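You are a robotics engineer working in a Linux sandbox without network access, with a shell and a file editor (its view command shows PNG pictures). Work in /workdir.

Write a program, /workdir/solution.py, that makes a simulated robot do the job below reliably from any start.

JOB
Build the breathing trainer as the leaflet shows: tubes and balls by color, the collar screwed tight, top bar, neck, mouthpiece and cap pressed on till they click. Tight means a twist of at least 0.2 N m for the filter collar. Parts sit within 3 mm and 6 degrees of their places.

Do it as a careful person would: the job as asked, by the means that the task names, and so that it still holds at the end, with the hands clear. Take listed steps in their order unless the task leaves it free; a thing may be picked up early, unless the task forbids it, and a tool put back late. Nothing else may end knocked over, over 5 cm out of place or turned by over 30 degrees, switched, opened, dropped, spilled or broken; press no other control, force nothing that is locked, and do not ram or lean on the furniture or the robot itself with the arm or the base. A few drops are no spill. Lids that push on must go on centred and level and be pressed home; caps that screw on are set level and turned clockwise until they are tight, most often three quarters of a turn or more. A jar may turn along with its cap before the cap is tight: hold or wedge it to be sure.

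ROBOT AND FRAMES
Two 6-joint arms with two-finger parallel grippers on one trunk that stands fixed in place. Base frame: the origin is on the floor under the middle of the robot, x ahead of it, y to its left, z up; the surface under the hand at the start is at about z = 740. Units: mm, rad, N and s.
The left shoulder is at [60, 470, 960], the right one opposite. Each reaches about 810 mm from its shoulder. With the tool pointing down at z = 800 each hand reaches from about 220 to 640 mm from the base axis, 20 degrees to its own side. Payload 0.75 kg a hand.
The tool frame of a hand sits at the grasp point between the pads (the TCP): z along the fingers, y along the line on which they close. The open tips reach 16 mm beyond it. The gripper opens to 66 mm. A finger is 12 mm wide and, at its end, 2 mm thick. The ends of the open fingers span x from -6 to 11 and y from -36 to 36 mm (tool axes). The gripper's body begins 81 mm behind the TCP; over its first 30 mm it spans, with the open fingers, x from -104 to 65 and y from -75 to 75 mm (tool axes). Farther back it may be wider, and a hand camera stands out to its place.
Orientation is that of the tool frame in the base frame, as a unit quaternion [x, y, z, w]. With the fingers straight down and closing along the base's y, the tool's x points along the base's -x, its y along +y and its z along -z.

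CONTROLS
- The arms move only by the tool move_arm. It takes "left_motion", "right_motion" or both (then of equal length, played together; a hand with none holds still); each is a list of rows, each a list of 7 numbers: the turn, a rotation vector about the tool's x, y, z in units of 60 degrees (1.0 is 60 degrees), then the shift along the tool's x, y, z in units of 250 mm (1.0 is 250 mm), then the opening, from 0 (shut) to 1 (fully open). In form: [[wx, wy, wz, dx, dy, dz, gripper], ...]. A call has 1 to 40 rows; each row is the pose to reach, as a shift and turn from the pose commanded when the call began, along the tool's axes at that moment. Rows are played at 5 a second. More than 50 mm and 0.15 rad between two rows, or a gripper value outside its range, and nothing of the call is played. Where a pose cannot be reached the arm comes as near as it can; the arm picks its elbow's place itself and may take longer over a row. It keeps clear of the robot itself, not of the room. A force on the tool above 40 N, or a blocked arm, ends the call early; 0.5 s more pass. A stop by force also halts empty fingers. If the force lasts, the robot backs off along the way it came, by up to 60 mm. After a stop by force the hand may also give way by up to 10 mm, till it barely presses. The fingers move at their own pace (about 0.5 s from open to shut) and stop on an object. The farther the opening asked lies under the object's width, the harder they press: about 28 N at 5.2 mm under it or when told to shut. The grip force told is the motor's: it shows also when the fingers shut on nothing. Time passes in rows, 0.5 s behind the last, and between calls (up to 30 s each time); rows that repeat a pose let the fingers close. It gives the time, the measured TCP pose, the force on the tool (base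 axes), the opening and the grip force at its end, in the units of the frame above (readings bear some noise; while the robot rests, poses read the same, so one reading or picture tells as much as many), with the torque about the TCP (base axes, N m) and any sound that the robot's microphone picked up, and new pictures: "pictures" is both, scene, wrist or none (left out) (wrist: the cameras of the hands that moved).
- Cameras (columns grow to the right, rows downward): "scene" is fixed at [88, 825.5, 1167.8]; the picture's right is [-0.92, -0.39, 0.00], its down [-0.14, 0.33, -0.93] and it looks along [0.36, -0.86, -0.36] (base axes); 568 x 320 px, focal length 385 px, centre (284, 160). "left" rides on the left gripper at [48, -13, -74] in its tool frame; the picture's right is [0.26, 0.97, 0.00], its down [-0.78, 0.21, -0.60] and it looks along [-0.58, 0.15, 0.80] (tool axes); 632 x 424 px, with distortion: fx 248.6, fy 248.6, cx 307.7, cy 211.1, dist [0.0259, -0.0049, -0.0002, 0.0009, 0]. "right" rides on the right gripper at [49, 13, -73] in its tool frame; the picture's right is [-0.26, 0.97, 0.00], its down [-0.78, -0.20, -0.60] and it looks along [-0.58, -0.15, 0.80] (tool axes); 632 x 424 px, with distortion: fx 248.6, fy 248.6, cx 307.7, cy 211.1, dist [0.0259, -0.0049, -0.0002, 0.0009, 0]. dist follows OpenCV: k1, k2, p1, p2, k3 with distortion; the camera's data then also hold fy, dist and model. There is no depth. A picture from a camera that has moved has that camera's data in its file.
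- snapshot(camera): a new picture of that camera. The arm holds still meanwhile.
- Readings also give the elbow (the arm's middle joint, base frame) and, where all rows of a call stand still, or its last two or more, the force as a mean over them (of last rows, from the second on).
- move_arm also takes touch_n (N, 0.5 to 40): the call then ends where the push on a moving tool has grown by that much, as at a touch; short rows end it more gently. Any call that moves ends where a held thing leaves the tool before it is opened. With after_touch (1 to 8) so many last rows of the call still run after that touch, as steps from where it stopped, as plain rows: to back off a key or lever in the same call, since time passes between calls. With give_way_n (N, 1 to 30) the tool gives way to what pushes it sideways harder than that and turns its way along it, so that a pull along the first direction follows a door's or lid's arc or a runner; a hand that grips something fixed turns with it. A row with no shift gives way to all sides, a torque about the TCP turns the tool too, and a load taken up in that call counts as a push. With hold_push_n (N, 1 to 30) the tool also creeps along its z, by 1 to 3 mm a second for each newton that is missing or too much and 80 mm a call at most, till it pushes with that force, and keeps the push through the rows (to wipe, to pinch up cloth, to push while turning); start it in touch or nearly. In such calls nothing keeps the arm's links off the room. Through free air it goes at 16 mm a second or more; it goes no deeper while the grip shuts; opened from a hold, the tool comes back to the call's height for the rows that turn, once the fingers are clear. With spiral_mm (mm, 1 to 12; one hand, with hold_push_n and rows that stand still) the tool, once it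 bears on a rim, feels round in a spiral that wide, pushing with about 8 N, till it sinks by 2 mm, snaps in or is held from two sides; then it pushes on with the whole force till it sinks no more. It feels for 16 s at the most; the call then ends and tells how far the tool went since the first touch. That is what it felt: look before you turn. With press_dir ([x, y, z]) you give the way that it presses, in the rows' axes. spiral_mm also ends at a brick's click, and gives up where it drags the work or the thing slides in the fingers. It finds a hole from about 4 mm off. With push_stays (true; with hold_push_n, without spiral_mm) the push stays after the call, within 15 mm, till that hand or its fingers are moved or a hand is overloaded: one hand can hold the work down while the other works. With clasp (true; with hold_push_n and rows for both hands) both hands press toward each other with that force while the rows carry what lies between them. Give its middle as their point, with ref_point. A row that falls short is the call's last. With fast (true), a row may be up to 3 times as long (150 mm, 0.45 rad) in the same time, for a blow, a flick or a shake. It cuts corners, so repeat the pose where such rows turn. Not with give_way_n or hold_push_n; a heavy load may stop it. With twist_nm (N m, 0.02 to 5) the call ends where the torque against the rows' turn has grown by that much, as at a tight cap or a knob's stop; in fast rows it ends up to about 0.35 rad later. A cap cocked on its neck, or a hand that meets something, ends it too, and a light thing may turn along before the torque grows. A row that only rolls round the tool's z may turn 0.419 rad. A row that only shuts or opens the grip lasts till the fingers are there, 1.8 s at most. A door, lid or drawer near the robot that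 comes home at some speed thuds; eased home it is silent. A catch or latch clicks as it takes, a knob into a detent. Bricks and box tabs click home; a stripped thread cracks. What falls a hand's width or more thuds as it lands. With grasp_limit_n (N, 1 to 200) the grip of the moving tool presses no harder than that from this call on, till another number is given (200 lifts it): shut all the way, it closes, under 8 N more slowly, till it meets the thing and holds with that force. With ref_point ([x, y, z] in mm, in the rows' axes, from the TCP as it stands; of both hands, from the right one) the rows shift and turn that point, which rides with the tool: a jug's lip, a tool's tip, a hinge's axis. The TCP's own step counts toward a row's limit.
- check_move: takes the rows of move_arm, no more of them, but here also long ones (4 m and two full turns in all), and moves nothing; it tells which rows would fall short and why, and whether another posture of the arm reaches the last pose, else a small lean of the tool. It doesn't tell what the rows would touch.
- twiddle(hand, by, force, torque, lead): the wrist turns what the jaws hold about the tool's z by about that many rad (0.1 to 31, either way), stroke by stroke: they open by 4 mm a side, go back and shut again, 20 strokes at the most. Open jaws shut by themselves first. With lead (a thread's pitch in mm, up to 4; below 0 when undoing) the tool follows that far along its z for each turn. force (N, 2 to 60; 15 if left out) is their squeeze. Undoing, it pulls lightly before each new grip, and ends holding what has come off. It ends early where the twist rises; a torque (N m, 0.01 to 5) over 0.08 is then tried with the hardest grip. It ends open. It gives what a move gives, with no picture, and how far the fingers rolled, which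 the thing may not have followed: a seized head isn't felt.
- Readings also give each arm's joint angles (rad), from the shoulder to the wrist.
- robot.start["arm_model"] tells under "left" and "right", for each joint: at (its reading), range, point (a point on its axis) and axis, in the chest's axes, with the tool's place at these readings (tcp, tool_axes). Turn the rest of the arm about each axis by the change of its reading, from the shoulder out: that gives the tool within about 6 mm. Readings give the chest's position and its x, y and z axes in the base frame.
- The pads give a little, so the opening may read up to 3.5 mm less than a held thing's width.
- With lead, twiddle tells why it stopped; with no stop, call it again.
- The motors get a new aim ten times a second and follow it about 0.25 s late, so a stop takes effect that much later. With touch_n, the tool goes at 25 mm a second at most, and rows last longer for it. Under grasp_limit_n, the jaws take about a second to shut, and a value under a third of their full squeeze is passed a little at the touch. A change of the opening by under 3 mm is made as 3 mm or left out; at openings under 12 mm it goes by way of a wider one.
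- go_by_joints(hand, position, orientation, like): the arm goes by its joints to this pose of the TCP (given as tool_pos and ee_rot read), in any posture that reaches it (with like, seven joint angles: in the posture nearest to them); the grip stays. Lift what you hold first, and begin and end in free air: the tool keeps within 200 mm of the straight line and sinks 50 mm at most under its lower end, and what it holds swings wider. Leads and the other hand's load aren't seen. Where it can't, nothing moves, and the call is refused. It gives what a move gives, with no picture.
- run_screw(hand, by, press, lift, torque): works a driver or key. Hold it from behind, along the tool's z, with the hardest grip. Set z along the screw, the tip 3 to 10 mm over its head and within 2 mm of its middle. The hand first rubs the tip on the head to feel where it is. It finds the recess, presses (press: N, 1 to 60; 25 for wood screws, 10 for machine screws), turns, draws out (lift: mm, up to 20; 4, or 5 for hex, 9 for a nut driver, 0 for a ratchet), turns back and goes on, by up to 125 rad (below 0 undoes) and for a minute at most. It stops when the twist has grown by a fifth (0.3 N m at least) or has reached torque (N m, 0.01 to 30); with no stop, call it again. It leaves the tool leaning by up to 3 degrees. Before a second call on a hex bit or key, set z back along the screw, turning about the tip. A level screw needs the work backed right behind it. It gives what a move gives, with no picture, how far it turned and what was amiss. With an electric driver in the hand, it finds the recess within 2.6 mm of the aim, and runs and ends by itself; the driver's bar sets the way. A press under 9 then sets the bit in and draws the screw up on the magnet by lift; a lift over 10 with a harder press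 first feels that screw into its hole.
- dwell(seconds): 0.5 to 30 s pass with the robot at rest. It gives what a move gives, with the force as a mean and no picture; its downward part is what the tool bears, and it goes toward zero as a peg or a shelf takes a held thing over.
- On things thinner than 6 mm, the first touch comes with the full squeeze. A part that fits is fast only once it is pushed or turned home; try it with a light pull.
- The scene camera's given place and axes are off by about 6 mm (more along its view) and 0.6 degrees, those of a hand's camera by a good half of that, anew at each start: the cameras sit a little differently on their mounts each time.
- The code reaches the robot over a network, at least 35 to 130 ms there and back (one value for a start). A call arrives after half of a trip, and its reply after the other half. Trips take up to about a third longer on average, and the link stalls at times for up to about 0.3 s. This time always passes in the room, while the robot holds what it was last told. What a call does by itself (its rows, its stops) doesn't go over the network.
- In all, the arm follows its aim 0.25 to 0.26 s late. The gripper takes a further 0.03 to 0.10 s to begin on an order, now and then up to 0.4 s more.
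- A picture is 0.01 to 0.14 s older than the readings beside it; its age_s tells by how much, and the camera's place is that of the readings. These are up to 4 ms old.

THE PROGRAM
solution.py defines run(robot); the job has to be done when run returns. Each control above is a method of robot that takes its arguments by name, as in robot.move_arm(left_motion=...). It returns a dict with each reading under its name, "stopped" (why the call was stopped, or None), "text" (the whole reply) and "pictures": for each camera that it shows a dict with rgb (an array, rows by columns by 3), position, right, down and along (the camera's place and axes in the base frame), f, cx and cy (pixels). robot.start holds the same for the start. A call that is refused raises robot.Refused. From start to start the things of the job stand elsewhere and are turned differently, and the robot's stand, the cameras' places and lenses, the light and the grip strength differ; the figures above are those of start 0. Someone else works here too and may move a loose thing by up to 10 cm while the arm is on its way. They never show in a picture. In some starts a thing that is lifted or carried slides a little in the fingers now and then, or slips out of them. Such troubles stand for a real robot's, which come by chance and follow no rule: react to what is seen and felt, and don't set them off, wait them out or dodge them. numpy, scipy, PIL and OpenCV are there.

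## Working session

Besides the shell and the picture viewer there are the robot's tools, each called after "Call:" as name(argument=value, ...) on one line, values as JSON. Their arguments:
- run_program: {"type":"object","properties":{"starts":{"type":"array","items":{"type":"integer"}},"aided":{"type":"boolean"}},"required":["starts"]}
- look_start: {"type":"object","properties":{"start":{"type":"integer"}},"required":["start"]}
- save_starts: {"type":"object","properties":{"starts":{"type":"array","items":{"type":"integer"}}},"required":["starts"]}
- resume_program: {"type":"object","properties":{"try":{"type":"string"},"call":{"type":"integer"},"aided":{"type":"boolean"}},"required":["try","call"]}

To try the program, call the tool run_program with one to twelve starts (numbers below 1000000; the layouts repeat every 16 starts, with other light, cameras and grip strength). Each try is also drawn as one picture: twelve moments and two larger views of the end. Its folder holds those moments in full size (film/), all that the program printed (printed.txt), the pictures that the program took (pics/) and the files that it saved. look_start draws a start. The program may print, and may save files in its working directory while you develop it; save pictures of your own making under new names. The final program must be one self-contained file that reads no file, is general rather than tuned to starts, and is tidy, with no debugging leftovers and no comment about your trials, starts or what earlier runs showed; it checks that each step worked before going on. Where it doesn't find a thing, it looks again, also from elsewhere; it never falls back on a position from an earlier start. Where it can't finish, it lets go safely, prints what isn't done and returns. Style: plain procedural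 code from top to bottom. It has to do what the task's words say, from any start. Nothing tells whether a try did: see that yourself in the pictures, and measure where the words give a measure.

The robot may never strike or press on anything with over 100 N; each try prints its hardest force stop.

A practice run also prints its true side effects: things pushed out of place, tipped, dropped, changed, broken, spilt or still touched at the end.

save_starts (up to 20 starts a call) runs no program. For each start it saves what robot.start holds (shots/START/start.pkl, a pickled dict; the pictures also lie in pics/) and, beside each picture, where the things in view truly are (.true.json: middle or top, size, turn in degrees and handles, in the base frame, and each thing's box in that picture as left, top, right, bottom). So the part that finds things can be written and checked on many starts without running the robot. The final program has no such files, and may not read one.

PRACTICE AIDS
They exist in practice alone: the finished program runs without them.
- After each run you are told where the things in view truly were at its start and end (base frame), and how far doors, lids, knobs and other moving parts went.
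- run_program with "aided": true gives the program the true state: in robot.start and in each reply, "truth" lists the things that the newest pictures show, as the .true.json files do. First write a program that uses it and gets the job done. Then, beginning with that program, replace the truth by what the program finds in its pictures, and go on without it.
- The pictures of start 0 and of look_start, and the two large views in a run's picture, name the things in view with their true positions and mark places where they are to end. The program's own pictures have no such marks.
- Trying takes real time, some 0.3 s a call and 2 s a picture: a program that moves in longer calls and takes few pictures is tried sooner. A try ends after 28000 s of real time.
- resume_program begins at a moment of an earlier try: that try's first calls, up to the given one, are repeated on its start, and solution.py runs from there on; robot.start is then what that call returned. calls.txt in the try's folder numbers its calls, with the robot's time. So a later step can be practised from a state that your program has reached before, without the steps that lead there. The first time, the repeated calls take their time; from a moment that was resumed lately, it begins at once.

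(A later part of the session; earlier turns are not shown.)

Call:
run_program(starts=[49,51,53,54,39,40,43,44,46,47], aided=true)

```text
start 49: the program ran to its end; ended at 2061 s after 946 calls; force stops 0; side effects: none; picture: runs/020_start49/film.png
truly, at the start (base frame, mm): trainer base middle [589.0, 85.0, 806.0], turned 179.0 degrees; red banded tube middle [662.0, 295.0, 792.0], turned 118.0 degrees; red float ball middle [436.0, 215.0, 758.0], turned 13.0 degrees; yellow banded tube middle [579.0, 223.0, 798.0], turned 20.0 degrees; yellow float ball middle [473.0, 375.0, 758.0], turned 51.0 degrees; green banded tube middle [527.0, 345.0, 798.0], turned 1.0 degrees; green float ball middle [465.0, 290.0, 760.0], turned -90.0 degrees; pleated filter middle [309.0, -245.0, 753.0], turned 175.0 degrees; top bar middle [390.0, 285.0, 757.0], turned -90.0 degrees; filter collar middle [507.0, -72.0, 765.0], turned -59.0 degrees; ribbed neck middle [419.0, -288.0, 752.0], turned -96.0 degrees; mouthpiece middle [440.0, -100.0, 763.0], turned -90.0 degrees; dust cap middle [362.0, -142.0, 755.0], turned 76.0 degrees; trainer board middle [470.0, 80.0, 745.0], turned -90.0 degrees
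truly, at the end (base frame, mm): trainer base middle [387.0, 55.0, 808.0], turned -70.0 degrees; red banded tube middle [404.0, 108.0, 818.0], turned 60.0 degrees; red float ball middle [405.0, 108.0, 778.0], turned -28.0 degrees; yellow banded tube middle [419.0, 67.0, 818.0], turned -9.0 degrees; yellow float ball middle [419.0, 67.0, 778.0], turned -34.0 degrees; green banded tube middle [434.0, 25.0, 818.0], turned -44.0 degrees; green float ball middle [434.0, 25.0, 778.0], turned -116.0 degrees; pleated filter middle [309.0, -245.0, 753.0], turned 175.0 degrees; top bar middle [390.0, 285.0, 757.0], turned -90.0 degrees; filter collar middle [381.0, -199.0, 765.0], turned 88.0 degrees; ribbed neck middle [419.0, -288.0, 752.0], turned -96.0 degrees; mouthpiece middle [442.0, -199.0, 763.0], turned -91.0 degrees; dust cap middle [381.0, -138.0, 755.0], turned 48.0 degrees
Not in place: top bar, filter, collar, neck, mouthpiece, cap

start 51: the program ran to its end; ended at 1787 s after 942 calls; force stops 0; side effects: none; picture: runs/020_start51/film.png
truly, at the start (base frame, mm): trainer base middle [496.0, 80.0, 808.0], turned -90.0 degrees; red banded tube middle [654.0, 283.0, 792.0], turned 96.0 degrees; red float ball middle [465.0, 235.0, 760.0], turned -90.0 degrees; yellow banded tube middle [647.0, 214.0, 755.0], turned 90.0 degrees; yellow float ball middle [402.0, 427.0, 752.0], turned -102.0 degrees; green banded tube middle [565.0, 329.0, 798.0], turned 126.0 degrees; green float ball middle [502.0, 238.0, 758.0], turned 97.0 degrees; pleated filter middle [505.0, -216.0, 759.0], turned 176.0 degrees; top bar middle [390.0, 285.0, 757.0], turned -90.0 degrees; filter collar middle [501.0, -85.0, 765.0], turned 140.0 degrees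; ribbed neck middle [428.0, -178.0, 758.0], turned -48.0 degrees; mouthpiece middle [419.0, -102.0, 758.0], turned 93.0 degrees; dust cap middle [312.0, -120.0, 749.0], turned 85.0 degrees; trainer board middle [470.0, 80.0, 745.0], turned -90.0 degrees
truly, at the end (base frame, mm): trainer base middle [380.0, 49.0, 808.0], turned -60.0 degrees; red banded tube middle [387.0, 104.0, 818.0], turned 60.0 degrees; yellow banded tube middle [319.0, 36.0, 756.0], turned 0.0 degrees; green banded tube middle [432.0, 27.0, 818.0], turned 94.0 degrees; pleated filter middle [505.0, -216.0, 759.0], turned 176.0 degrees; top bar middle [390.0, 285.0, 757.0], turned -90.0 degrees; filter collar middle [501.0, -85.0, 765.0], turned 140.0 degrees; ribbed neck middle [428.0, -178.0, 758.0], turned -48.0 degrees; mouthpiece middle [380.0, -125.0, 758.0], turned 151.0 degrees; dust cap middle [366.0, -171.0, 755.0], turned 55.0 degrees
Trying again, since no hand can take the yellow tube
Not in place: yellow tube, red ball, yellow ball, green ball, top bar, filter, collar, neck, mouthpiece, cap

start 53: the program ran to its end; ended at 1937 s after 986 calls; force stops 0; side effects: none; picture: runs/020_start53/film.png
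truly, at the start (base frame, mm): trainer base middle [389.0, -19.0, 808.0], turned 1.0 degrees; red banded tube middle [617.0, 176.0, 755.0], turned 90.0 degrees; red float ball middle [395.0, 109.0, 758.0], turned -137.0 degrees; yellow banded tube middle [495.0, 135.0, 798.0], turned -90.0 degrees; yellow float ball middle [415.0, 245.0, 760.0], turned -90.0 degrees; green banded tube middle [495.0, 245.0, 798.0], turned -90.0 degrees; green float ball middle [452.0, 169.0, 758.0], turned -87.0 degrees; pleated filter middle [530.0, -300.0, 759.0], turned 42.0 degrees; top bar middle [340.0, 185.0, 757.0], turned -90.0 degrees; filter collar middle [544.0, -202.0, 765.0], turned 37.0 degrees; ribbed neck middle [524.0, -408.0, 752.0], turned -90.0 degrees; mouthpiece middle [460.0, -187.0, 758.0], turned -96.0 degrees; dust cap middle [369.0, -263.0, 755.0], turned -116.0 degrees; trainer board middle [420.0, -20.0, 745.0], turned -90.0 degrees
truly, at the end (base frame, mm): trainer base middle [378.0, -22.0, 808.0], turned -21.0 degrees; red banded tube middle [350.0, 25.0, 818.0], turned -111.0 degrees; red float ball middle [349.0, 25.0, 778.0], turned 143.0 degrees; yellow banded tube middle [390.0, 10.0, 818.0], turned -111.0 degrees; yellow float ball middle [390.0, 9.0, 778.0], turned -113.0 degrees; green banded tube middle [431.0, -5.0, 818.0], turned -92.0 degrees; green float ball middle [430.0, -5.0, 778.0], turned -115.0 degrees; pleated filter middle [531.0, -299.0, 759.0], turned 42.0 degrees; top bar middle [340.0, 185.0, 757.0], turned -90.0 degrees; filter collar middle [545.0, -201.0, 765.0], turned 37.0 degrees; ribbed neck middle [524.0, -408.0, 752.0], turned -90.0 degrees; mouthpiece middle [357.0, -213.0, 758.0], turned -37.0 degrees;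 dust cap middle [370.0, -263.0, 755.0], turned -116.0 degrees
Trying again, since no hand can take the top bar
Not in place: top bar, filter, collar, neck, mouthpiece, cap

start 54: the program ran to its end; ended at 444 s after 183 calls; force stops 0; side effects: none; picture: runs/020_start54/film.png
truly, at the start (base frame, mm): trainer base middle [496.0, -20.0, 808.0], turned -90.0 degrees; red banded tube middle [644.0, 156.0, 767.0], turned -76.0 degrees; red float ball middle [444.0, 110.0, 758.0], turned -90.0 degrees; yellow banded tube middle [525.0, 136.0, 798.0], turned -172.0 degrees; yellow float ball middle [489.0, 284.0, 758.0], turned 100.0 degrees; green banded tube middle [581.0, 240.0, 798.0], turned 28.0 degrees; green float ball middle [465.0, 190.0, 760.0], turned -90.0 degrees; pleated filter middle [530.0, -401.0, 753.0], turned -102.0 degrees; top bar middle [390.0, 185.0, 757.0], turned -90.0 degrees; filter collar middle [552.0, -175.0, 765.0], turned -37.0 degrees; ribbed neck middle [487.0, -309.0, 758.0], turned -131.0 degrees; mouthpiece middle [420.0, -163.0, 758.0], turned -136.0 degrees; dust cap middle [335.0, -225.0, 753.0], turned -126.0 degrees; trainer board middle [470.0, -20.0, 745.0], turned -90.0 degrees
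truly, at the end (base frame, mm): trainer base middle [496.0, -20.0, 808.0], turned -90.0 degrees; red banded tube middle [644.0, 156.0, 767.0], turned -76.0 degrees; red float ball middle [444.0, 110.0, 758.0], turned -90.0 degrees; yellow banded tube middle [525.0, 136.0, 798.0], turned -172.0 degrees; yellow float ball middle [489.0, 284.0, 758.0], turned 100.0 degrees; green banded tube middle [581.0, 240.0, 798.0], turned 28.0 degrees; green float ball middle [465.0, 190.0, 760.0], turned -90.0 degrees; pleated filter middle [530.0, -401.0, 753.0], turned -102.0 degrees; top bar middle [390.0, 185.0, 757.0], turned -90.0 degrees; filter collar middle [552.0, -175.0, 765.0], turned -37.0 degrees; ribbed neck middle [487.0, -309.0, 758.0], turned -131.0 degrees; mouthpiece middle [420.0, -163.0, 758.0], turned -136.0 degrees; dust cap middle [335.0, -225.0, 753.0], turned -126.0 degrees
Trying again, since the mat is not in sight
Trying again, since the mat is not in sight
Trying again, since the mat is not in sight
Trying again, since the mat is not in sight
Trying again, since the mat is not in sight
Trying again, since the mat is not in sight
Not in place: red tube, yellow tube, green tube, red ball, yellow ball, green ball, top bar, filter, collar, neck, mouthpiece, cap

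start 39: the program ran to its end; ended at 2163 s after 998 calls; force stops 0; side effects: none; picture: runs/020_start39/film.png
truly, at the start (base frame, mm): trainer base middle [386.0, 99.0, 807.0], turned -174.0 degrees; red banded tube middle [556.0, 281.0, 798.0], turned -9.0 degrees; red float ball middle [465.0, 235.0, 760.0], turned -90.0 degrees; yellow banded tube middle [663.0, 199.0, 756.0], turned 87.0 degrees; yellow float ball middle [440.0, 385.0, 758.0], turned 3.0 degrees; green banded tube middle [545.0, 345.0, 798.0], turned -90.0 degrees; green float ball middle [465.0, 290.0, 760.0], turned -90.0 degrees; pleated filter middle [630.0, -248.0, 753.0], turned -114.0 degrees; top bar middle [390.0, 285.0, 757.0], turned -90.0 degrees; filter collar middle [495.0, -82.0, 765.0], turned -118.0 degrees; ribbed neck middle [448.0, -288.0, 752.0], turned -133.0 degrees; mouthpiece middle [403.0, -110.0, 758.0], turned -42.0 degrees; dust cap middle [303.0, -122.0, 749.0], turned 39.0 degrees; trainer board middle [470.0, 80.0, 745.0], turned -90.0 degrees
truly, at the end (base frame, mm): trainer base middle [381.0, 39.0, 808.0], turned -60.0 degrees; red banded tube middle [389.0, 94.0, 818.0], turned -31.0 degrees; red float ball middle [389.0, 93.0, 778.0], turned -104.0 degrees; yellow banded tube middle [411.0, 55.0, 818.0], turned -79.0 degrees; yellow float ball middle [411.0, 56.0, 778.0], turned 32.0 degrees; green banded tube middle [432.0, 17.0, 818.0], turned -120.0 degrees; green float ball middle [433.0, 16.0, 778.0], turned -106.0 degrees; pleated filter middle [630.0, -248.0, 753.0], turned -114.0 degrees; top bar middle [390.0, 285.0, 757.0], turned -90.0 degrees; filter collar middle [378.0, -198.0, 765.0], turned -178.0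 degrees; ribbed neck middle [448.0, -288.0, 752.0], turned -133.0 degrees; mouthpiece middle [422.0, -168.0, 758.0], turned -42.0 degrees; dust cap middle [364.0, -138.0, 755.0], turned 74.0 degrees
Trying again, since no hand can take the top bar
Not in place: top bar, filter, collar, neck, mouthpiece, cap

start 40: the program ran to its end; ended at 1294 s after 669 calls; force stops 0; side effects: none; picture: runs/020_start40/film.png
truly, at the start (base frame, mm): trainer base middle [388.0, 22.0, 808.0], turned 24.0 degrees; red banded tube middle [506.0, 238.0, 798.0], turned -90.0 degrees; red float ball middle [426.0, 183.0, 760.0], turned -90.0 degrees; yellow banded tube middle [547.0, 179.0, 798.0], turned -84.0 degrees; yellow float ball middle [515.0, 412.0, 752.0], turned 84.0 degrees; green banded tube middle [471.0, 291.0, 798.0], turned -107.0 degrees; green float ball middle [426.0, 238.0, 760.0], turned -90.0 degrees; pleated filter middle [327.0, -253.0, 759.0], turned 54.0 degrees; top bar middle [351.0, 232.0, 757.0], turned -90.0 degrees; filter collar middle [507.0, -115.0, 765.0], turned 71.0 degrees; ribbed neck middle [394.0, -278.0, 758.0], turned -3.0 degrees; mouthpiece middle [376.0, -144.0, 758.0], turned 147.0 degrees; dust cap middle [319.0, -200.0, 755.0], turned 25.0 degrees; trainer board middle [432.0, 28.0, 745.0], turned -90.0 degrees; trainer leaflet middle [739.0, 28.0, 873.0], turned -95.0 degrees
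truly, at the end (base frame, mm): trainer base middle [353.0, 11.0, 808.0], turned -49.0 degrees; red banded tube middle [350.0, 67.0, 818.0], turned -107.0 degrees; yellow banded tube middle [378.0, 33.0, 818.0], turned -73.0 degrees; yellow float ball middle [378.0, 33.0, 778.0], turned -82.0 degrees; green banded tube middle [408.0, 0.0, 818.0], turned -135.0 degrees; green float ball middle [407.0, -1.0, 778.0], turned -123.0 degrees; top bar middle [379.0, 33.0, 876.0], turned -50.0 degrees; filter collar middle [371.0, -61.0, 789.0], turned -103.0 degrees; ribbed neck middle [371.0, -61.0, 831.0], turned -78.0 degrees
The trainer is built.

start 43: the program ran to its end; ended at 1405 s after 785 calls; force stops 0; side effects: none; picture: runs/020_start43/film.png
truly, at the start (base frame, mm): trainer base middle [469.0, -47.0, 806.0], turned -5.0 degrees; red banded tube middle [539.0, 198.0, 792.0], turned 152.0 degrees; red float ball middle [365.0, 135.0, 760.0], turned -90.0 degrees; yellow banded tube middle [491.0, 123.0, 798.0], turned -35.0 degrees; yellow float ball middle [379.0, 375.0, 752.0], turned 90.0 degrees; green banded tube middle [457.0, 223.0, 798.0], turned -64.0 degrees; green float ball middle [345.0, 178.0, 758.0], turned 126.0 degrees; pleated filter middle [282.0, -353.0, 751.0], turned 178.0 degrees; top bar middle [290.0, 185.0, 757.0], turned -90.0 degrees; filter collar middle [463.0, -185.0, 765.0], turned -116.0 degrees; ribbed neck middle [360.0, -290.0, 782.0], turned -90.0 degrees; mouthpiece middle [345.0, -163.0, 758.0], turned -74.0 degrees; dust cap middle [277.0, -260.0, 755.0], turned 158.0 degrees; trainer board middle [370.0, -20.0, 745.0], turned -90.0 degrees; trainer leaflet middle [704.0, -26.0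, 873.0], turned -90.0 degrees
truly, at the end (base frame, mm): trainer base middle [328.0, -22.0, 808.0], turned -11.0 degrees; red banded tube middle [291.0, 20.0, 818.0], turned -133.0 degrees; red float ball middle [290.0, 20.0, 778.0], turned -101.0 degrees; yellow banded tube middle [335.0, 11.0, 818.0], turned 21.0 degrees; yellow float ball middle [334.0, 12.0, 778.0], turned -5.0 degrees; green banded tube middle [377.0, 3.0, 818.0], turned -55.0 degrees; green float ball middle [376.0, 3.0, 778.0], turned 69.0 degrees; top bar middle [334.0, 12.0, 876.0], turned -11.0 degrees; filter collar middle [386.0, -68.0, 789.0], turned 89.0 degrees; ribbed neck middle [386.0, -68.0, 831.0], turned -54.0 degrees; mouthpiece middle [387.0, -67.0, 873.0], turned 53.0 degrees; dust cap middle [387.0, -67.0, 886.0], turned 158.0 degrees
The trainer is built.

start 44: the program ran to its end; ended at 1984 s after 958 calls; force stops 0; side effects: none; picture: runs/020_start44/film.png
truly, at the start (base frame, mm): trainer base middle [478.0, 65.0, 808.0], turned -170.0 degrees; red banded tube middle [661.0, 256.0, 792.0], turned -3.0 degrees; red float ball middle [461.0, 216.0, 758.0], turned -32.0 degrees; yellow banded tube middle [517.0, 236.0, 798.0], turned 3.0 degrees; yellow float ball middle [478.0, 350.0, 758.0], turned -144.0 degrees; green banded tube middle [567.0, 345.0, 798.0], turned 136.0 degrees; green float ball middle [493.0, 292.0, 758.0], turned -156.0 degrees; pleated filter middle [346.0, -184.0, 759.0], turned 29.0 degrees; top bar middle [386.0, 289.0, 757.0], turned -90.0 degrees; filter collar middle [553.0, -102.0, 765.0], turned -87.0 degrees; ribbed neck middle [475.0, -276.0, 752.0], turned -104.0 degrees; mouthpiece middle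 [480.0, -70.0, 758.0], turned -115.0 degrees; dust cap middle [350.0, -120.0, 755.0], turned -99.0 degrees; trainer board middle [467.0, 84.0, 745.0], turned -90.0 degrees
truly, at the end (base frame, mm): trainer base middle [378.0, 55.0, 808.0], turned -60.0 degrees; red banded tube middle [385.0, 110.0, 818.0], turned -49.0 degrees; red float ball middle [385.0, 110.0, 778.0], turned -47.0 degrees; yellow banded tube middle [408.0, 71.0, 818.0], turned -7.0 degrees; yellow float ball middle [407.0, 71.0, 778.0], turned -174.0 degrees; green banded tube middle [429.0, 34.0, 818.0], turned 106.0 degrees; green float ball middle [430.0, 34.0, 778.0], turned 177.0 degrees; pleated filter middle [347.0, -184.0, 759.0], turned 29.0 degrees; top bar middle [386.0, 289.0, 757.0], turned -90.0 degrees; filter collar middle [438.0, -331.0, 759.0], turned 63.0 degrees; ribbed neck middle [475.0, -276.0, 752.0], turned -104.0 degrees; mouthpiece middle [394.0, -194.0, 758.0], turned 66.0 degrees; dust cap middle [362.0, -138.0, 755.0], turned -91.0 degrees
Trying again, since no hand can take the top bar
Not in place: top bar, filter, collar, neck, mouthpiece, cap

start 46: the program ran to its end; ended at 748 s after 330 calls; force stops 0; side effects: none; picture: runs/020_start46/film.png
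truly, at the start (base frame, mm): trainer base middle [472.0, -47.0, 808.0], turned -143.0 degrees; red banded tube middle [652.0, 180.0, 792.0], turned 91.0 degrees; red float ball middle [510.0, 167.0, 758.0], turned 12.0 degrees; yellow banded tube middle [643.0, 104.0, 792.0], turned -150.0 degrees; yellow float ball middle [625.0, 349.0, 752.0], turned 72.0 degrees; green banded tube middle [559.0, 238.0, 798.0], turned 171.0 degrees; green float ball middle [439.0, 195.0, 758.0], turned -161.0 degrees; pleated filter middle [508.0, -386.0, 753.0], turned -97.0 degrees; top bar middle [390.0, 185.0, 757.0], turned -90.0 degrees; filter collar middle [592.0, -191.0, 765.0], turned -70.0 degrees; ribbed neck middle [407.0, -309.0, 758.0], turned -172.0 degrees; mouthpiece middle [413.0, -214.0, 758.0], turned -64.0 degrees; dust cap middle [317.0, -243.0, 749.0], turned 118.0 degrees; trainer board middle [470.0, -20.0, 745.0], turned -90.0 degrees
truly, at the end (base frame, mm): trainer base middle [415.0, 16.0, 808.0], turned -90.0 degrees; red banded tube middle [449.0, 59.0, 818.0], turned 45.0 degrees; red float ball middle [510.0, 167.0, 758.0], turned 12.0 degrees; yellow banded tube middle [464.0, 369.0, 792.0], turned -62.0 degrees; yellow float ball middle [625.0, 349.0, 752.0], turned 72.0 degrees; green banded tube middle [559.0, 238.0, 798.0], turned 171.0 degrees; green float ball middle [439.0, 195.0, 758.0], turned -161.0 degrees; pleated filter middle [508.0, -386.0, 753.0], turned -97.0 degrees; top bar middle [390.0, 185.0, 757.0], turned -90.0 degrees; filter collar middle [592.0, -191.0, 765.0], turned -70.0 degrees; ribbed neck middle [407.0, -309.0, 758.0], turned -172.0 degrees; mouthpiece middle [413.0, -214.0, 758.0], turned -64.0 degrees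; dust cap middle [317.0, -243.0, 749.0], turned 118.0 degrees
Trying again, since the left arm has no free way
Trying again, since the left arm has no free way
Trying again, since the left arm has no free way
Trying again, since the left arm has no free way
Trying again, since the left arm has no free way
Trying again, since the left arm has no free way
Not in place: yellow tube, green tube, red ball, yellow ball, green ball, top bar, filter, collar, neck, mouthpiece, cap

start 47: the program ran to its end; ended at 1511 s after 788 calls; force stops 0; side effects: none; picture: runs/020_start47/film.png
truly, at the start (base frame, mm): trainer base middle [473.0, -56.0, 806.0], turned 8.0 degrees; red banded tube middle [445.0, 190.0, 798.0], turned -90.0 degrees; red float ball middle [386.0, 141.0, 758.0], turned 24.0 degrees; yellow banded tube middle [488.0, 102.0, 798.0], turned -7.0 degrees; yellow float ball middle [393.0, 247.0, 758.0], turned -3.0 degrees; green banded tube middle [565.0, 128.0, 756.0], turned -96.0 degrees; green float ball middle [365.0, 190.0, 760.0], turned -90.0 degrees; pleated filter middle [302.0, -329.0, 759.0], turned 171.0 degrees; top bar middle [290.0, 185.0, 757.0], turned -90.0 degrees; filter collar middle [440.0, -190.0, 765.0], turned -90.0 degrees; ribbed neck middle [332.0, -279.0, 758.0], turned 114.0 degrees; mouthpiece middle [367.0, -176.0, 758.0], turned 99.0 degrees; dust cap middle [280.0, -236.0, 755.0], turned 17.0 degrees; trainer board middle [370.0, -20.0, 745.0], turned -90.0 degrees
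truly, at the end (base frame, mm): trainer base middle [326.0, -17.0, 808.0], turned -12.0 degrees; red banded tube middle [290.0, 25.0, 818.0], turned -74.0 degrees; red float ball middle [290.0, 26.0, 778.0], turned 10.0 degrees; yellow banded tube middle [333.0, 17.0, 818.0], turned -7.0 degrees; yellow float ball middle [333.0, 18.0, 778.0], turned -29.0 degrees; green banded tube middle [376.0, 8.0, 818.0], turned 69.0 degrees; green float ball middle [375.0, 8.0, 778.0], turned -103.0 degrees; top bar middle [333.0, 16.0, 876.0], turned -12.0 degrees; filter collar middle [384.0, -64.0, 789.0], turned 107.0 degrees; ribbed neck middle [384.0, -64.0, 831.0], turned 47.0 degrees; mouthpiece middle [384.0, -64.0, 873.0], turned -100.0 degrees; dust cap middle [384.0, -63.0, 886.0], turned 21.0 degrees
The trainer is built.
```

```bash
cd /workdir; for s in 49 51 53 54 39 40 43 44 46 47; do echo "== $s"; grep -E "MOVE|TROUBLE|route lack|look for|Traceback" runs/020_start$s/log.txt | cut -c1-120 | head -45 | awk '{printf "%s | ", $0} END {print ""}' | cut -c1-2300; done
```

```text
== 49
[43] MOVE base left 14.94 False [422.  68. 746.] | [72] MOVE red tube left 1.83 True [406.  107.3 766.2] | [97] MOVE yellow tube left 0.63 False [457. 505. 740.] | [111] MOVE yellow tube left 0.01 True [420.   66.1 766.3] | [118]   route lack -7.58 | [129] MOVE green tube left 0.49 True [435.9  25.  765.8] | [138]   route lack -6.82 | [155] MOVE red ball left 2.09 True [405.5 108.  866.8] | [173] MOVE yellow ball left 2.1 True [420.4  66.1 864.8] | [192] MOVE green ball left 3.0 True [435.4  25.4 866.2] | [222] MOVE collar right 1.23 False [ 382. -200.  746.] | [235] MOVE mouthpiece right 0.5 False [ 442. -200.  746.] | [249] MOVE cap right 0.31 False [ 382. -140.  746.] | [265] MOVE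 cap right 0.31 False [ 382. -140.  746.] | [279] MOVE cap right 0.31 False [ 382. -140.  746.] | [292] MOVE cap right 0.31 False [ 382. -140.  746.] | [310] MOVE cap right 0.31 False [ 382. -140.  746.] | [323] MOVE cap right 0.31 False [ 382. -140.  746.] | [336] MOVE cap right 0.31 False [ 382. -140.  746.] | [349] MOVE cap right 0.31 False [ 382. -140.  746.] | [363] MOVE cap right 0.31 False [ 382. -140.  746.] | [377] MOVE cap right 0.31 False [ 382. -140.  746.] | [391] MOVE cap right 0.31 False [ 382. -140.  746.] | [405] MOVE cap right 0.31 False [ 382. -140.  746.] | [421] MOVE cap right 0.31 False [ 382. -140.  746.] | [435] MOVE cap right 0.31 False [ 382. -140.  746.] | [450] MOVE cap right 0.31 False [ 382. -140.  746.] | [463] MOVE cap right 0.31 False [ 382. -140.  746.] | [478] MOVE cap right 0.31 False [ 382. -140.  746.] | [493] MOVE cap right 0.31 False [ 382. -140.  746.] | [508] MOVE cap right 0.31 False [ 382. -140.  746.] | [522] MOVE cap right 0.31 False [ 382. -140.  746.] | [536] MOVE cap right 0.31 False [ 382. -140.  746.] | [550] MOVE cap right 0.31 False [ 382. -140.  746.] | [564] MOVE cap right 0.31 False [ 382. -140.  746.] | [579] MOVE cap right 0.31 False [ 382. -140.  746.] | [592] MOVE cap right 0.31 False [ 382. -140.  746.] | [606] MOVE cap right 0.31 False [ 382. -140.  746.] | [619] MOVE cap right 0.31 False [ 382. -140.  746.] | [632] MOVE cap right 0.31 False [ 382. -140.  746.] | [646] MOVE cap right 0.31 False [ 382. -140.  746.] | [660] MOVE cap right 0.31 False [ 382. -140.  746.] | [674] MOVE cap right 0.31 False [ 382. -140.  746.] 
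== 51
[43] MOVE base left 8.81 False [410.  66. 746.] | [71] MOVE red tube left 1.62 True [388.4 103.3 765.8] | [97] MOVE green tube left 0.47 True [431.6  27.4 766.3] | [124] MOVE yellow tube left 17.67 False [320.   90.  755.9] | [126] MOVE yellow tube left 18.06 False [320.   90.  755.9] | [141] MOVE yellow tube right 8.81 False [320. 173. 740.] | [144] MOVE yellow tube right 5.54 False [ 470.  -333.   755.9] | [146] TROUBLE no hand can take the yellow tube | [161] MOVE cap right 0.07 False [ 365. -172.  746.] | [175] MOVE mouthpiece right 0.5 False [ 371.9 -142.6  757.8] | [191] MOVE mouthpiece right 0.4 False [ 371.9 -142.5  757.8] | [207] MOVE mouthpiece right 0.4 False [ 371.9 -142.6  757.8] | [221] MOVE mouthpiece right 0.4 False [ 371.9 -142.6  757.8] | [236] MOVE mouthpiece right 0.4 False [ 371.9 -142.6  757.8] | [252] MOVE mouthpiece right 0.4 False [ 371.8 -142.5  757.8] | [266] MOVE mouthpiece right 0.4 False [ 371.9 -142.5  757.8] | [281] MOVE mouthpiece right 0.4 False [ 371.8 -142.5  757.8] | [297] MOVE mouthpiece right 0.4 False [ 371.8 -142.5  757.8] | [311] MOVE mouthpiece right 0.4 False [ 371.8 -142.5  757.8] | [325] MOVE mouthpiece right 0.4 False [ 371.8 -142.5  757.8] | [338] MOVE mouthpiece right 0.4 False [ 371.8 -142.5  757.8] | [352] MOVE mouthpiece right 0.4 False [ 371.8 -142.5  757.8] | [370] MOVE mouthpiece right 0.4 False [ 371.8 -142.5  757.8] | [383] MOVE mouthpiece right 0.4 False [ 371.9 -142.6  757.8] | [397] MOVE mouthpiece right 0.4 False [ 371.9 -142.6  757.8] | [411] MOVE mouthpiece right 0.4 False [ 372.  -142.6  757.8] | [425] MOVE mouthpiece right 0.4 False [ 372.  -142.6  757.8] | [440] MOVE mouthpiece right 0.4 False [ 372.  -142.6  757.8] | [453] MOVE mouthpiece right 0.4 False [ 372.  -142.6  757.8] | [468] MOVE mouthpiece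 right 0.4 False [ 372.  -142.6  757.8] | [483] MOVE mouthpiece right 0.4 False [ 372.  -142.6  757.8] | [496] MOVE mouthpiece right 0.4 False [ 371.9 -142.6  757.8] | [510] MOVE mouthpiece right 0.4 False [ 371.9 -142.6  757.8] | [523] MOVE mouthpiece right 0.4 False [ 371.9 -142.6  757.8] | [538] MOVE mouthpiece right 0.4 False [ 371.9 -142.6  757.8] | [555] MOVE mouthpiece right 0.4 False [ 371.9 -142.6  757.8] | [569] MOVE mouthpiece right 0.4 False [ 371.9 -142.6  757.8] | [582] MOVE mouthpiece
== 53
[43] MOVE base left 14.64 False [390.  16. 746.] | [70] MOVE yellow tube left 0.48 True [391.2  14.2 766. ] | [97] MOVE red tube left 6.96 False [495.  416.  755.9] | [99] MOVE red tube left 7.53 False [495.  416.  755.9] | [114] MOVE red tube left 3.5 False [435. 330. 740.] | [122]   look for red tube left True 0.71 [451.1 388.5 753.5] [453.0, 383.0, 756.0] | [122] MOVE red tube left 4.05 False [495.  416.  755.9] | [136] MOVE red tube left 3.5 False [435. 330. 740.] | [144]   look for red tube left True 0.7 [450.8 389.8 753.3] [453.0, 384.0, 756.0] | [144] MOVE red tube left 5.06 False [435. 330. 740.] | [146] MOVE red tube left 4.05 False [495.  416.  755.9] | [160] MOVE red tube left 3.51 False [435. 330. 740.] | [168]   look for red tube left True 0.72 [450.4 388.6 753.5] [453.0, 383.0, 756.0] | [168] MOVE red tube left 5.05 False [435. 330. 740.] | [183] MOVE red tube left 0.01 True [349.6  29.  766.2] | [192]   route lack -3.9 | [209] MOVE green tube left 1.18 True [432.9  -1.9 765.9] | [217]   route lack -2.36 | [234] MOVE red ball left 2.14 True [349.4  29.7 866. ] | [256] MOVE yellow ball left 2.99 True [391.4  14.8 865.9] | [279] MOVE green ball left 2.98 True [431.9  -0.1 866.4] | [315] MOVE top bar left 1.87 True [391.1  14.7 863.8] | [318] TROUBLE no hand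 can take the top bar | [333] MOVE mouthpiece right 0.02 False [ 370.3 -195.8  757.8] | [347] MOVE mouthpiece right 0.0 False [ 370.3 -195.8  757.8] | [361] MOVE mouthpiece right 0.0 False [ 370.3 -195.8  757.8] | [374] MOVE mouthpiece right 0.0 False [ 370.3 -195.8  757.8] | [391] MOVE mouthpiece right 0.0 False [ 370.3 -195.8  757.8] | [408] MOVE mouthpiece right 0.0 False [ 370.3 -195.8  757.8] | [421] MOVE mouthpiece right 0.0 False [ 370.2 -195.7  757.8] | [435] MOVE mouthpiece right 0.0 False [ 370.3 -195.8  757.8] | [449] MOVE mouthpiece right 0.0 False [ 370.2 -195.8  757.8] | [462] MOVE mouthpiece right 0.0 False [ 370.3 -195.8  757.8] | [477] MOVE mouthpiece right 0.0 False [ 370.3 -195.8  757.8] | [490] MOVE mouthpiece right 0.0 False [ 370.2 -195.7  757.8] | [503] MOVE mouthpiece right 0.0 False [ 370.2 -195.7  757.8] | [516] MOVE mouthpiece right 0.0 False [ 370.2 -195.7  757.8] | [531] MOVE mouthpiece right 0.01 False [ 370.2 -195.7  757.8] | [546] MOVE mouthpiece right 0.0 False [ 
== 54
[30] TROUBLE the mat is not in sight | [60] TROUBLE the mat is not in sight | [90] TROUBLE the mat is not in sight | [120] TROUBLE the mat is not in sight | [150] TROUBLE the mat is not in sight | [180] TROUBLE the mat is not in sight | 
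== 39
[43] MOVE base left 8.42 False [408.  60. 746.] | [71] MOVE red tube left 0.01 True [386.9  98.2 765.4] | [102] MOVE green tube left 0.46 True [431.2  22.4 765.4] | [127] MOVE red ball left 0.36 False [513. 359. 746.] | [142] MOVE yellow tube left 11.84 False [408.  483.  755.9] | [156] MOVE yellow tube left 6.64 False [513. 314. 746.] | [159] MOVE yellow tube left 3.93 False [453.  561.  755.9] | [162] MOVE yellow tube left 6.85 False [513. 314. 746.] | [181] MOVE yellow tube left 0.01 True [409.5  60.4 766.1] | [181]   route lack -2.97 | [191]   route lack -5.19 | [208] MOVE red ball left 2.07 True [387.4  97.7 866.1] | [226] MOVE yellow ball left 2.48 False [513. 359. 746.] | [239] MOVE yellow ball left 2.12 True [410.1  60.3 866.3] | [266] MOVE green ball left 2.97 True [432.8  22.2 865.5] | [296] MOVE top bar left 0.7 True [410.  60. 863.] | [299] TROUBLE no hand can take the top bar | [314] MOVE collar right 0.97 False [ 378. -196.  746.] | [329] MOVE mouthpiece right 1.08 False [ 395.2 -124.6  757.8] | [344] MOVE mouthpiece right 0.49 False [ 434.8 -153.   757.8] | [361] MOVE cap right 0.22 False [ 363. -136.  746.] | [377] MOVE cap right 0.22 False [ 363. -136.  746.] | [397] MOVE cap right 0.22 False [ 363. -136.  746.] | [411] MOVE cap right 0.22 False [ 363. -136.  746.] | [427] MOVE cap right 0.22 False [ 363. -136.  746.] | [441] MOVE cap right 0.22 False [ 363. -136.  746.] | [457] MOVE cap right 0.22 False [ 363. -136.  746.] | [471] MOVE cap right 0.22 False [ 363. -136.  746.] | [486] MOVE cap right 0.22 False [ 363. -136.  746.] | [502] MOVE cap right 0.22 False [ 363. -136.  746.] | [515] MOVE cap right 0.22 False [ 363. -136.  746.] | [529] MOVE cap right 0.22 False [ 363. -136.  746.] | [545] MOVE cap right 0.22 False [ 363. -136.  746.] | [558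] MOVE cap right 0.22 False [ 363. -136.  746.] | [573] MOVE cap right 0.22 False [ 363. -136.  746.] | [586] MOVE cap right 0.22 False [ 363. -136.  746.] | [602] MOVE cap right 0.22 False [ 363. -136.  746.] | [616] MOVE cap right 0.22 False [ 363. -136.  746.] | [629] MOVE cap right 0.22 False [ 363. -136.  746.] | [644] MOVE cap right 0.22 False [ 363. -136.  746.] | [658] MOVE cap right 0.22 False [ 363. -136.  746.] | [674] MOVE cap right 0.22 False [ 363. -136.  746.] | [689] MOVE cap right 0.
== 40
[43] MOVE base left 8.62 False [382.   29.1 746. ] | [77] MOVE red tube left 0.01 True [355.   61.1 765.9] | [101] MOVE yellow tube left 0.63 False [473.2 245.8 746. ] | [118] MOVE yellow tube left 0.07 True [383.4  28.8 766.9] | [131]   route lack -1.72 | [143] MOVE green tube left 0.68 True [413.1  -4.7 767.2] | [152]   route lack -2.12 | [169] MOVE red ball left 2.06 True [355.8  61.3 866. ] | [187] MOVE yellow ball left 2.25 True [383.1  29.3 866.6] | [206] MOVE green ball left 3.01 True [411.8  -4.8 867.1] | [234] MOVE top bar left 1.04 True [383.3  28.5 863.8] | [269] MOVE filter right 2.45 True [375.4 -63.  769.7] | [295] MOVE collar right 1.36 True [376.  -63.2 777.7] | [520] MOVE neck right 2.74 False [ 391.9 -250.7  746. ] | [535] MOVE neck right 0.01 True [372.7 -59.9 794.6] | [561] MOVE mouthpiece right 4.78 False [ 345.9 -197.5  757.8] | [569]   look for mouthpiece right True 0.76 [ 375.5 -209.6  759.1] [373.0, -211.0, 758.0] | [569] MOVE mouthpiece right 7.03 False [ 361.1 -206.3  746. ] | [569]   route lack -1.76 | [586] MOVE mouthpiece right 0.67 True [373.  -59.1 854. ] | [609] MOVE cap right 0.69 False [ 361.1 -206.3  746. ] | [624] MOVE cap right 0.69 True [372.6 -58.8 874.8] | 
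== 43
[43] MOVE base right 6.53 False [344.  16. 746.] | [70] MOVE red tube left 0.46 True [301.9  21.4 765.9] | [93] MOVE yellow tube left 0.49 False [419. 180. 746.] | [106] MOVE yellow tube left 0.02 True [345.7  13.6 765.6] | [125] MOVE green tube left 0.48 True [389.4   5.6 766. ] | [133]   route lack -6.25 | [144] MOVE red ball left 2.07 True [302.4  20.4 865.6] | [161] MOVE yellow ball left 2.2 True [344.9  13.2 865.5] | [183] MOVE green ball left 2.98 True [388.4   5.5 866.1] | [214] MOVE top bar left 0.58 True [345.4  13.5 864.1] | [245] MOVE filter right 5.65 False [ 412.5 -288.7  757.5] | [260] MOVE filter right 5.28 False [ 419. -300.  746.] | [274] MOVE filter right 2.52 True [398.9 -65.2 769.8] | [294] MOVE collar right 0.01 True [398.3 -64.5 778.7] | [657] MOVE neck right 0.01 True [391.6 -66.7 794. ] | [689] MOVE mouthpiece right 3.54 False [ 397.8 -255.2  757.8] | [706] MOVE mouthpiece right 3.42 False [ 344. -195.  746.] | [721] MOVE mouthpiece right 0.66 True [392.4 -66.2 854.3] | [721]   route lack -3.81 | [745] MOVE cap right 1.19 True [392.6 -67.2 875.6] | 
== 44
[43] MOVE base left 10.76 False [406.  68. 746.] | [74] MOVE red tube left 2.2 True [385.3 106.8 765.7] | [96] MOVE yellow tube left 0.01 True [405.8  69.3 766. ] | [104]   route lack -0.64 | [118] MOVE green tube left 0.46 True [428.7  31.1 766.1] | [126]   route lack -3.36 | [143] MOVE red ball left 2.06 True [384.9 106.8 865.1] | [160] MOVE yellow ball left 2.06 True [406.7  68.3 865.6] | [182] MOVE green ball left 3.0 True [429.9  31.1 866.2] | [215] MOVE top bar left 0.59 True [407.   69.  863.7] | [218] TROUBLE no hand can take the top bar | [233] MOVE mouthpiece right 2.0 False [ 375.  -192.8  757.8] | [248] MOVE cap right 0.18 False [ 361. -140.  746.] | [262] MOVE collar right 1.98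 False [ 436. -335.  740.] | [275] MOVE cap right 0.18 False [ 361. -140.  746.] | [288] MOVE cap right 0.18 False [ 361. -140.  746.] | [303] MOVE cap right 0.18 False [ 361. -140.  746.] | [317] MOVE cap right 0.18 False [ 361. -140.  746.] | [330] MOVE cap right 0.18 False [ 361. -140.  746.] | [352] MOVE cap right 0.18 False [ 361. -140.  746.] | [367] MOVE cap right 0.18 False [ 361. -140.  746.] | [380] MOVE cap right 0.18 False [ 361. -140.  746.] | [396] MOVE cap right 0.18 False [ 361. -140.  746.] | [411] MOVE cap right 0.18 False [ 361. -140.  746.] | [426] MOVE cap right 0.18 False [ 361. -140.  746.] | [439] MOVE cap right 0.18 False [ 361. -140.  746.] | [454] MOVE cap right 0.18 False [ 361. -140.  746.] | [468] MOVE cap right 0.18 False [ 361. -140.  746.] | [484] MOVE cap right 0.18 False [ 361. -140.  746.] | [497] MOVE cap right 0.18 False [ 361. -140.  746.] | [513] MOVE cap right 0.18 False [ 361. -140.  746.] | [526] MOVE cap right 0.18 False [ 361. -140.  746.] | [539] MOVE cap right 0.18 False [ 361. -140.  746.] | [554] MOVE cap right 0.18 False [ 361. -140.  746.] | [567] MOVE cap right 0.18 False [ 361. -140.  746.] | [580] MOVE cap right 0.18 False [ 361. -140.  746.] | [593] MOVE cap right 0.18 False [ 361. -140.  746.] | [607] MOVE cap right 0.18 False [ 361. -140.  746.] | [621] MOVE cap right 0.18 False [ 361. -140.  746.] | [634] MOVE cap right 0.18 False [ 361. -140.  746.] | [648] MOVE cap right 0.18 False [ 361. -140.  746.] | [663] MOVE cap right 0.18 False [ 361. -140.  746.] | [676] MOVE cap right 0.18 False [ 361. -140.  746.] | [690] 
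== 46
[43] MOVE base right 25.2 False [444.  16. 746.] | [80] MOVE red tube left 3.53 True [443.6  60.3 766.2] | [136] MOVE yellow tube left 4.12 False [449. 375. 740.] | [159] MOVE yellow tube left 1.01 True [444.1  17.4 766. ] | [167]   route lack -14.29 | [167] TROUBLE the left arm has no free way | [189] MOVE yellow tube left 1.18 True [444.   16.2 766. ] | [197]   route lack -15.27 | [197] TROUBLE the left arm has no free way | [220] MOVE yellow tube left 1.17 True [444.   16.4 766.1] | [228]   route lack -15.2 | [228] TROUBLE the left arm has no free way | [250] MOVE yellow tube left 1.16 True [443.8  16.3 766. ] | [258]   route lack -15.58 | [258] TROUBLE the left arm has no free way | [280] MOVE yellow tube left 1.16 True [443.9  16.5 765.9] | [289]   route lack -15.03 | [289] TROUBLE the left arm has no free way | [311] MOVE yellow tube left 1.15 True [443.8  16.6 766.3] | [320]   route lack -15.15 | [320] TROUBLE the left arm has no free way | 
== 47
[43] MOVE base right 5.72 False [338.  18. 746.] | [76] MOVE red tube left 0.03 True [293.1  24.1 765.1] | [94] MOVE yellow tube left 0.26 False [443. 257. 746.] | [107] MOVE yellow tube left 0.02 True [336.6  16.4 765.1] | [132] MOVE green tube left 13.1 False [252.  -13.  761.9] | [149] MOVE green tube right 3.53 False [ 278. -133.  746.] | [168] MOVE green tube right 0.67 True [380.4   9.4 765.6] | [175]   route lack -7.36 | [192] MOVE red ball left 2.06 True [293.4  25.6 864.9] | [219] MOVE yellow ball left 2.07 True [336.6  16.6 865.2] | [244] MOVE green ball left 2.96 True [380.5   8.8 865.3] | [280] MOVE top bar left 0.59 True [336.6  16.4 863.2] | [314] MOVE filter right 2.61 False [ 413. -283.  746.] | [323]   look for filter right True 0.7 [ 298.5 -327.7  758.3] [302.0, -329.0, 759.0] | [323] MOVE filter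 right 2.62 False [ 413. -283.  746.] | [337] MOVE filter right 2.5 True [390.6 -61.7 770.1] | [354] MOVE collar right 0.03 True [389.1 -62.2 777.2] | [656] MOVE neck right 3.57 False [ 413. -283.  746.] | [671] MOVE neck right 0.02 True [382.6 -60.9 793.3] | [694] MOVE mouthpiece right 5.15 False [ 383. -223.  746.] | [696] MOVE mouthpiece right 3.51 False [ 322.8 -169.2  757.8] | [710] MOVE mouthpiece right 3.43 False [ 383. -223.  746.] | [728] MOVE mouthpiece right 0.66 True [383.  -60.7 854.2] | [752] MOVE cap right 0.99 True [383.4 -60.5 875.6] | 
```

```bash
cd /workdir; grep -h -A12 "PROBE" runs/020_start*/log.txt | cut -c1-330 | grep -E "PROBE|turn|truth"; tail -3 runs/020_start40/log.txt;  grep CHECK runs/020_start43/log.txt | tail -3
```

```text
[496]   PROBE undo [(-0.17, -0.14, 2.0), (-0.13, -0.11, 0.8), (-0.17, -0.17, 0.0), (-0.19, -0.17, -0.9), (-0.2, -0.23, -1.8), (-0.23, -0.26, -2.7), (-0.24, -0.23, -3.6), (-0.24, -0.26, -4.6), (-0.19, -0.14, -5.9), (-0.16, -0.14, -7.0), (-0.11, -0.12, -8.3), (-0.04, -0.04, -9.7), (-0.13, -0.07, -10.2), (-0.06, -0.07, -11.6)]
[499]   truth [[371.0, -62.0, 790.0], -96.0, [770.0, 809.0]] -49.0
[505]    turn 3 [ 0.4  0.   1.1  0.  -0.1  1. ] [-0.09, 0.14, 0.09] 0.02 16.6 twist 0.18 z 68.96
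[506]    turn 7 [ 0.3 -0.2  0.6  0.  -0.1  1.6] [0.08, -0.22, 0.2] 0.09 16.3 twist 0.29 z 68.41
[507]    turn 11 [-0.  -0.4  0.6 -0.1 -0.   1.6] [0.09, -0.22, 0.3] 0.02 16.3 twist 0.3 z 68.41
[508]    turn 14 [-0.5  0.4  0.6  0.  -0.1  2. ] [-0.13, 0.08, 0.25] 0.07 16.3 twist 0.34 z 68.41
[509]    turn 18 [-0.2  0.8  0.7  0.1 -0.2  2.3] [0.01, -0.04, 0.3] 0.07 16.3 twist 0.4 z 68.42
[510]    turn 22 [-0.3  0.8  0.7  0.1 -0.1  2.6] [-0.13, -0.06, 0.3] 0.04 16.3 twist 0.45 z 68.42
[511]    turn 25 [-0.3  0.8  0.7  0.1 -0.1  2.4] [0.07, -0.14, 0.29] 0.04 16.6 twist 0.42 z 68.42
[520]   truth [[371.0, -62.0, 789.0], -104.0, [770.0, 809.0]] -49.0
[629]   PROBE undo [(-0.18, -0.15, -0.4), (-0.31, -0.26, -0.7), (-0.33, -0.26, -1.6), (-0.26, -0.24, -3.0), (-0.25, -0.23, -4.0), (-0.24, -0.19, -5.1), (-0.22, -0.22, -6.2), (-0.29, -0.2, -6.8), (-0.24, -0.2, -8.1), (-0.13, -0.13, -9.7), (-0.12, -0.13, -10.7), (-0.15, -0.12, -11.6), (-0.19, -0.17, -12.4), (-0.23, -0.21, -13.1)]
[632]   truth [[387.0, -66.0, 789.0], 91.0, [770.0, 809.0]] -10.0
[642]    turn 3 [-0.  -0.7  0.  -0.3 -0.1  1.3] [0.19, -0.09, 0.2] -0.25 16.4 twist 0.21 z 67.41
[643]    turn 7 [-0.3 -0.5  0.1 -0.2 -0.   1.3] [-0.01, -0.2, 0.18] -0.22 16.1 twist 0.21 z 67.41
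[644]    turn 11 [ 0.1 -0.7  0.1 -0.2 -0.   1.5] [-0.1, 0.01, 0.21] -0.2 16.4 twist 0.26 z 67.41
[645]    turn 14 [ 0.1 -0.7  0.1 -0.2 -0.   1.8] [-0.08, -0.01, 0.26] -0.18 16.4 twist 0.3 z 67.41
[646]    turn 18 [-0.1 -0.4  0.2 -0.1  0.   2.4] [0.0, -0.08, 0.34] -0.16 16.4 twist 0.43 z 67.41
[647]    turn 22 [-0.1 -0.4  0.2 -0.2  0.   2.2] [0.07, -0.32, 0.32] -0.2 16.1 twist 0.38 z 67.41
[648]    turn 25 [-0.  -0.4  0.2 -0.2 -0.   2.1] [-0.04, -0.08, 0.31] -0.2 16.4 twist 0.37 z 67.41
[657]   truth [[386.0, -67.0, 789.0], 89.0, [770.0, 809.0]] -11.0
[632]   PROBE undo [(-0.2, -0.13, 2.8), (-0.35, -0.27, 2.6), (-0.41, -0.29, 1.9), (-0.37, -0.28, 0.7), (-0.41, -0.26, -0.1), (-0.33, -0.27, -1.5), (-0.37, -0.29, -2.3), (-0.39, -0.29, -3.1), (-0.24, -0.23, -5.0), (-0.22, -0.16, -6.1), (-0.17, -0.14, -7.4), (-0.12, -0.09, -8.7), (-0.11, -0.13, -9.7), (-0.12, -0.06, -10.7)]
[635]   truth [[385.0, -62.0, 790.0], 115.0, [770.0, 809.0]] -11.0
[640]    turn 3 [-0.5 -0.5 -0.5 -0.1  0.1  1.1] [-0.2, 0.14, 0.12] -0.14 16.5 twist 0.21 z 67.28
[641]    turn 7 [-0.6 -0.5 -0.5 -0.1  0.1  1.7] [-0.18, 0.12, 0.26] -0.12 16.5 twist 0.31 z 67.28
[642]    turn 11 [-0.4 -0.8 -0.4 -0.1  0.   1.7] [-0.19, 0.11, 0.23] -0.09 16.5 twist 0.3 z 67.28
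[643]    turn 14 [-0.1 -0.3 -0.4 -0.  -0.1  1.3] [-0.18, 0.15, 0.14] -0.06 16.5 twist 0.23 z 67.28
[644]    turn 18 [ 0.4  0.3 -0.4  0.2 -0.2  1.8] [-0.04, -0.08, 0.22] -0.07 16.5 twist 0.31 z 67.29
[645]    turn 22 [ 0.   0.  -0.3  0.1 -0.1  2.1] [0.2, -0.1, 0.26] -0.1 16.5 twist 0.38 z 67.28
[646]    turn 25 [ 0.5  0.1 -0.3  0.1 -0.3  2.4] [-0.08, -0.02, 0.32] -0.1 16.5 twist 0.43 z 67.29
[647]    turn 29 [-0.4  0.3 -0.3  0.2 -0.1  2.6] [0.13, 0.18, 0.38] -0.08 16.2 twist 0.48 z 67.28
[666]   on seat yellow tube [47. 50.  0.  0. 26.  0.]
[666]   on seat red tube [68. 54.  0.  0.  0.  0.]
[666] CHECK [] 12 real 3011 cpu 202 MB 341 sim 1283.9
[721] CHECK ['mouthpiece'] 10 real 3297 cpu 197 MB 341 sim 1281.6
[745] CHECK ['cap'] 11 real 3388 cpu 200 MB 341 sim 1321.8
[782] CHECK [] 12 real 3515 cpu 208 MB 341 sim 1395.3
```

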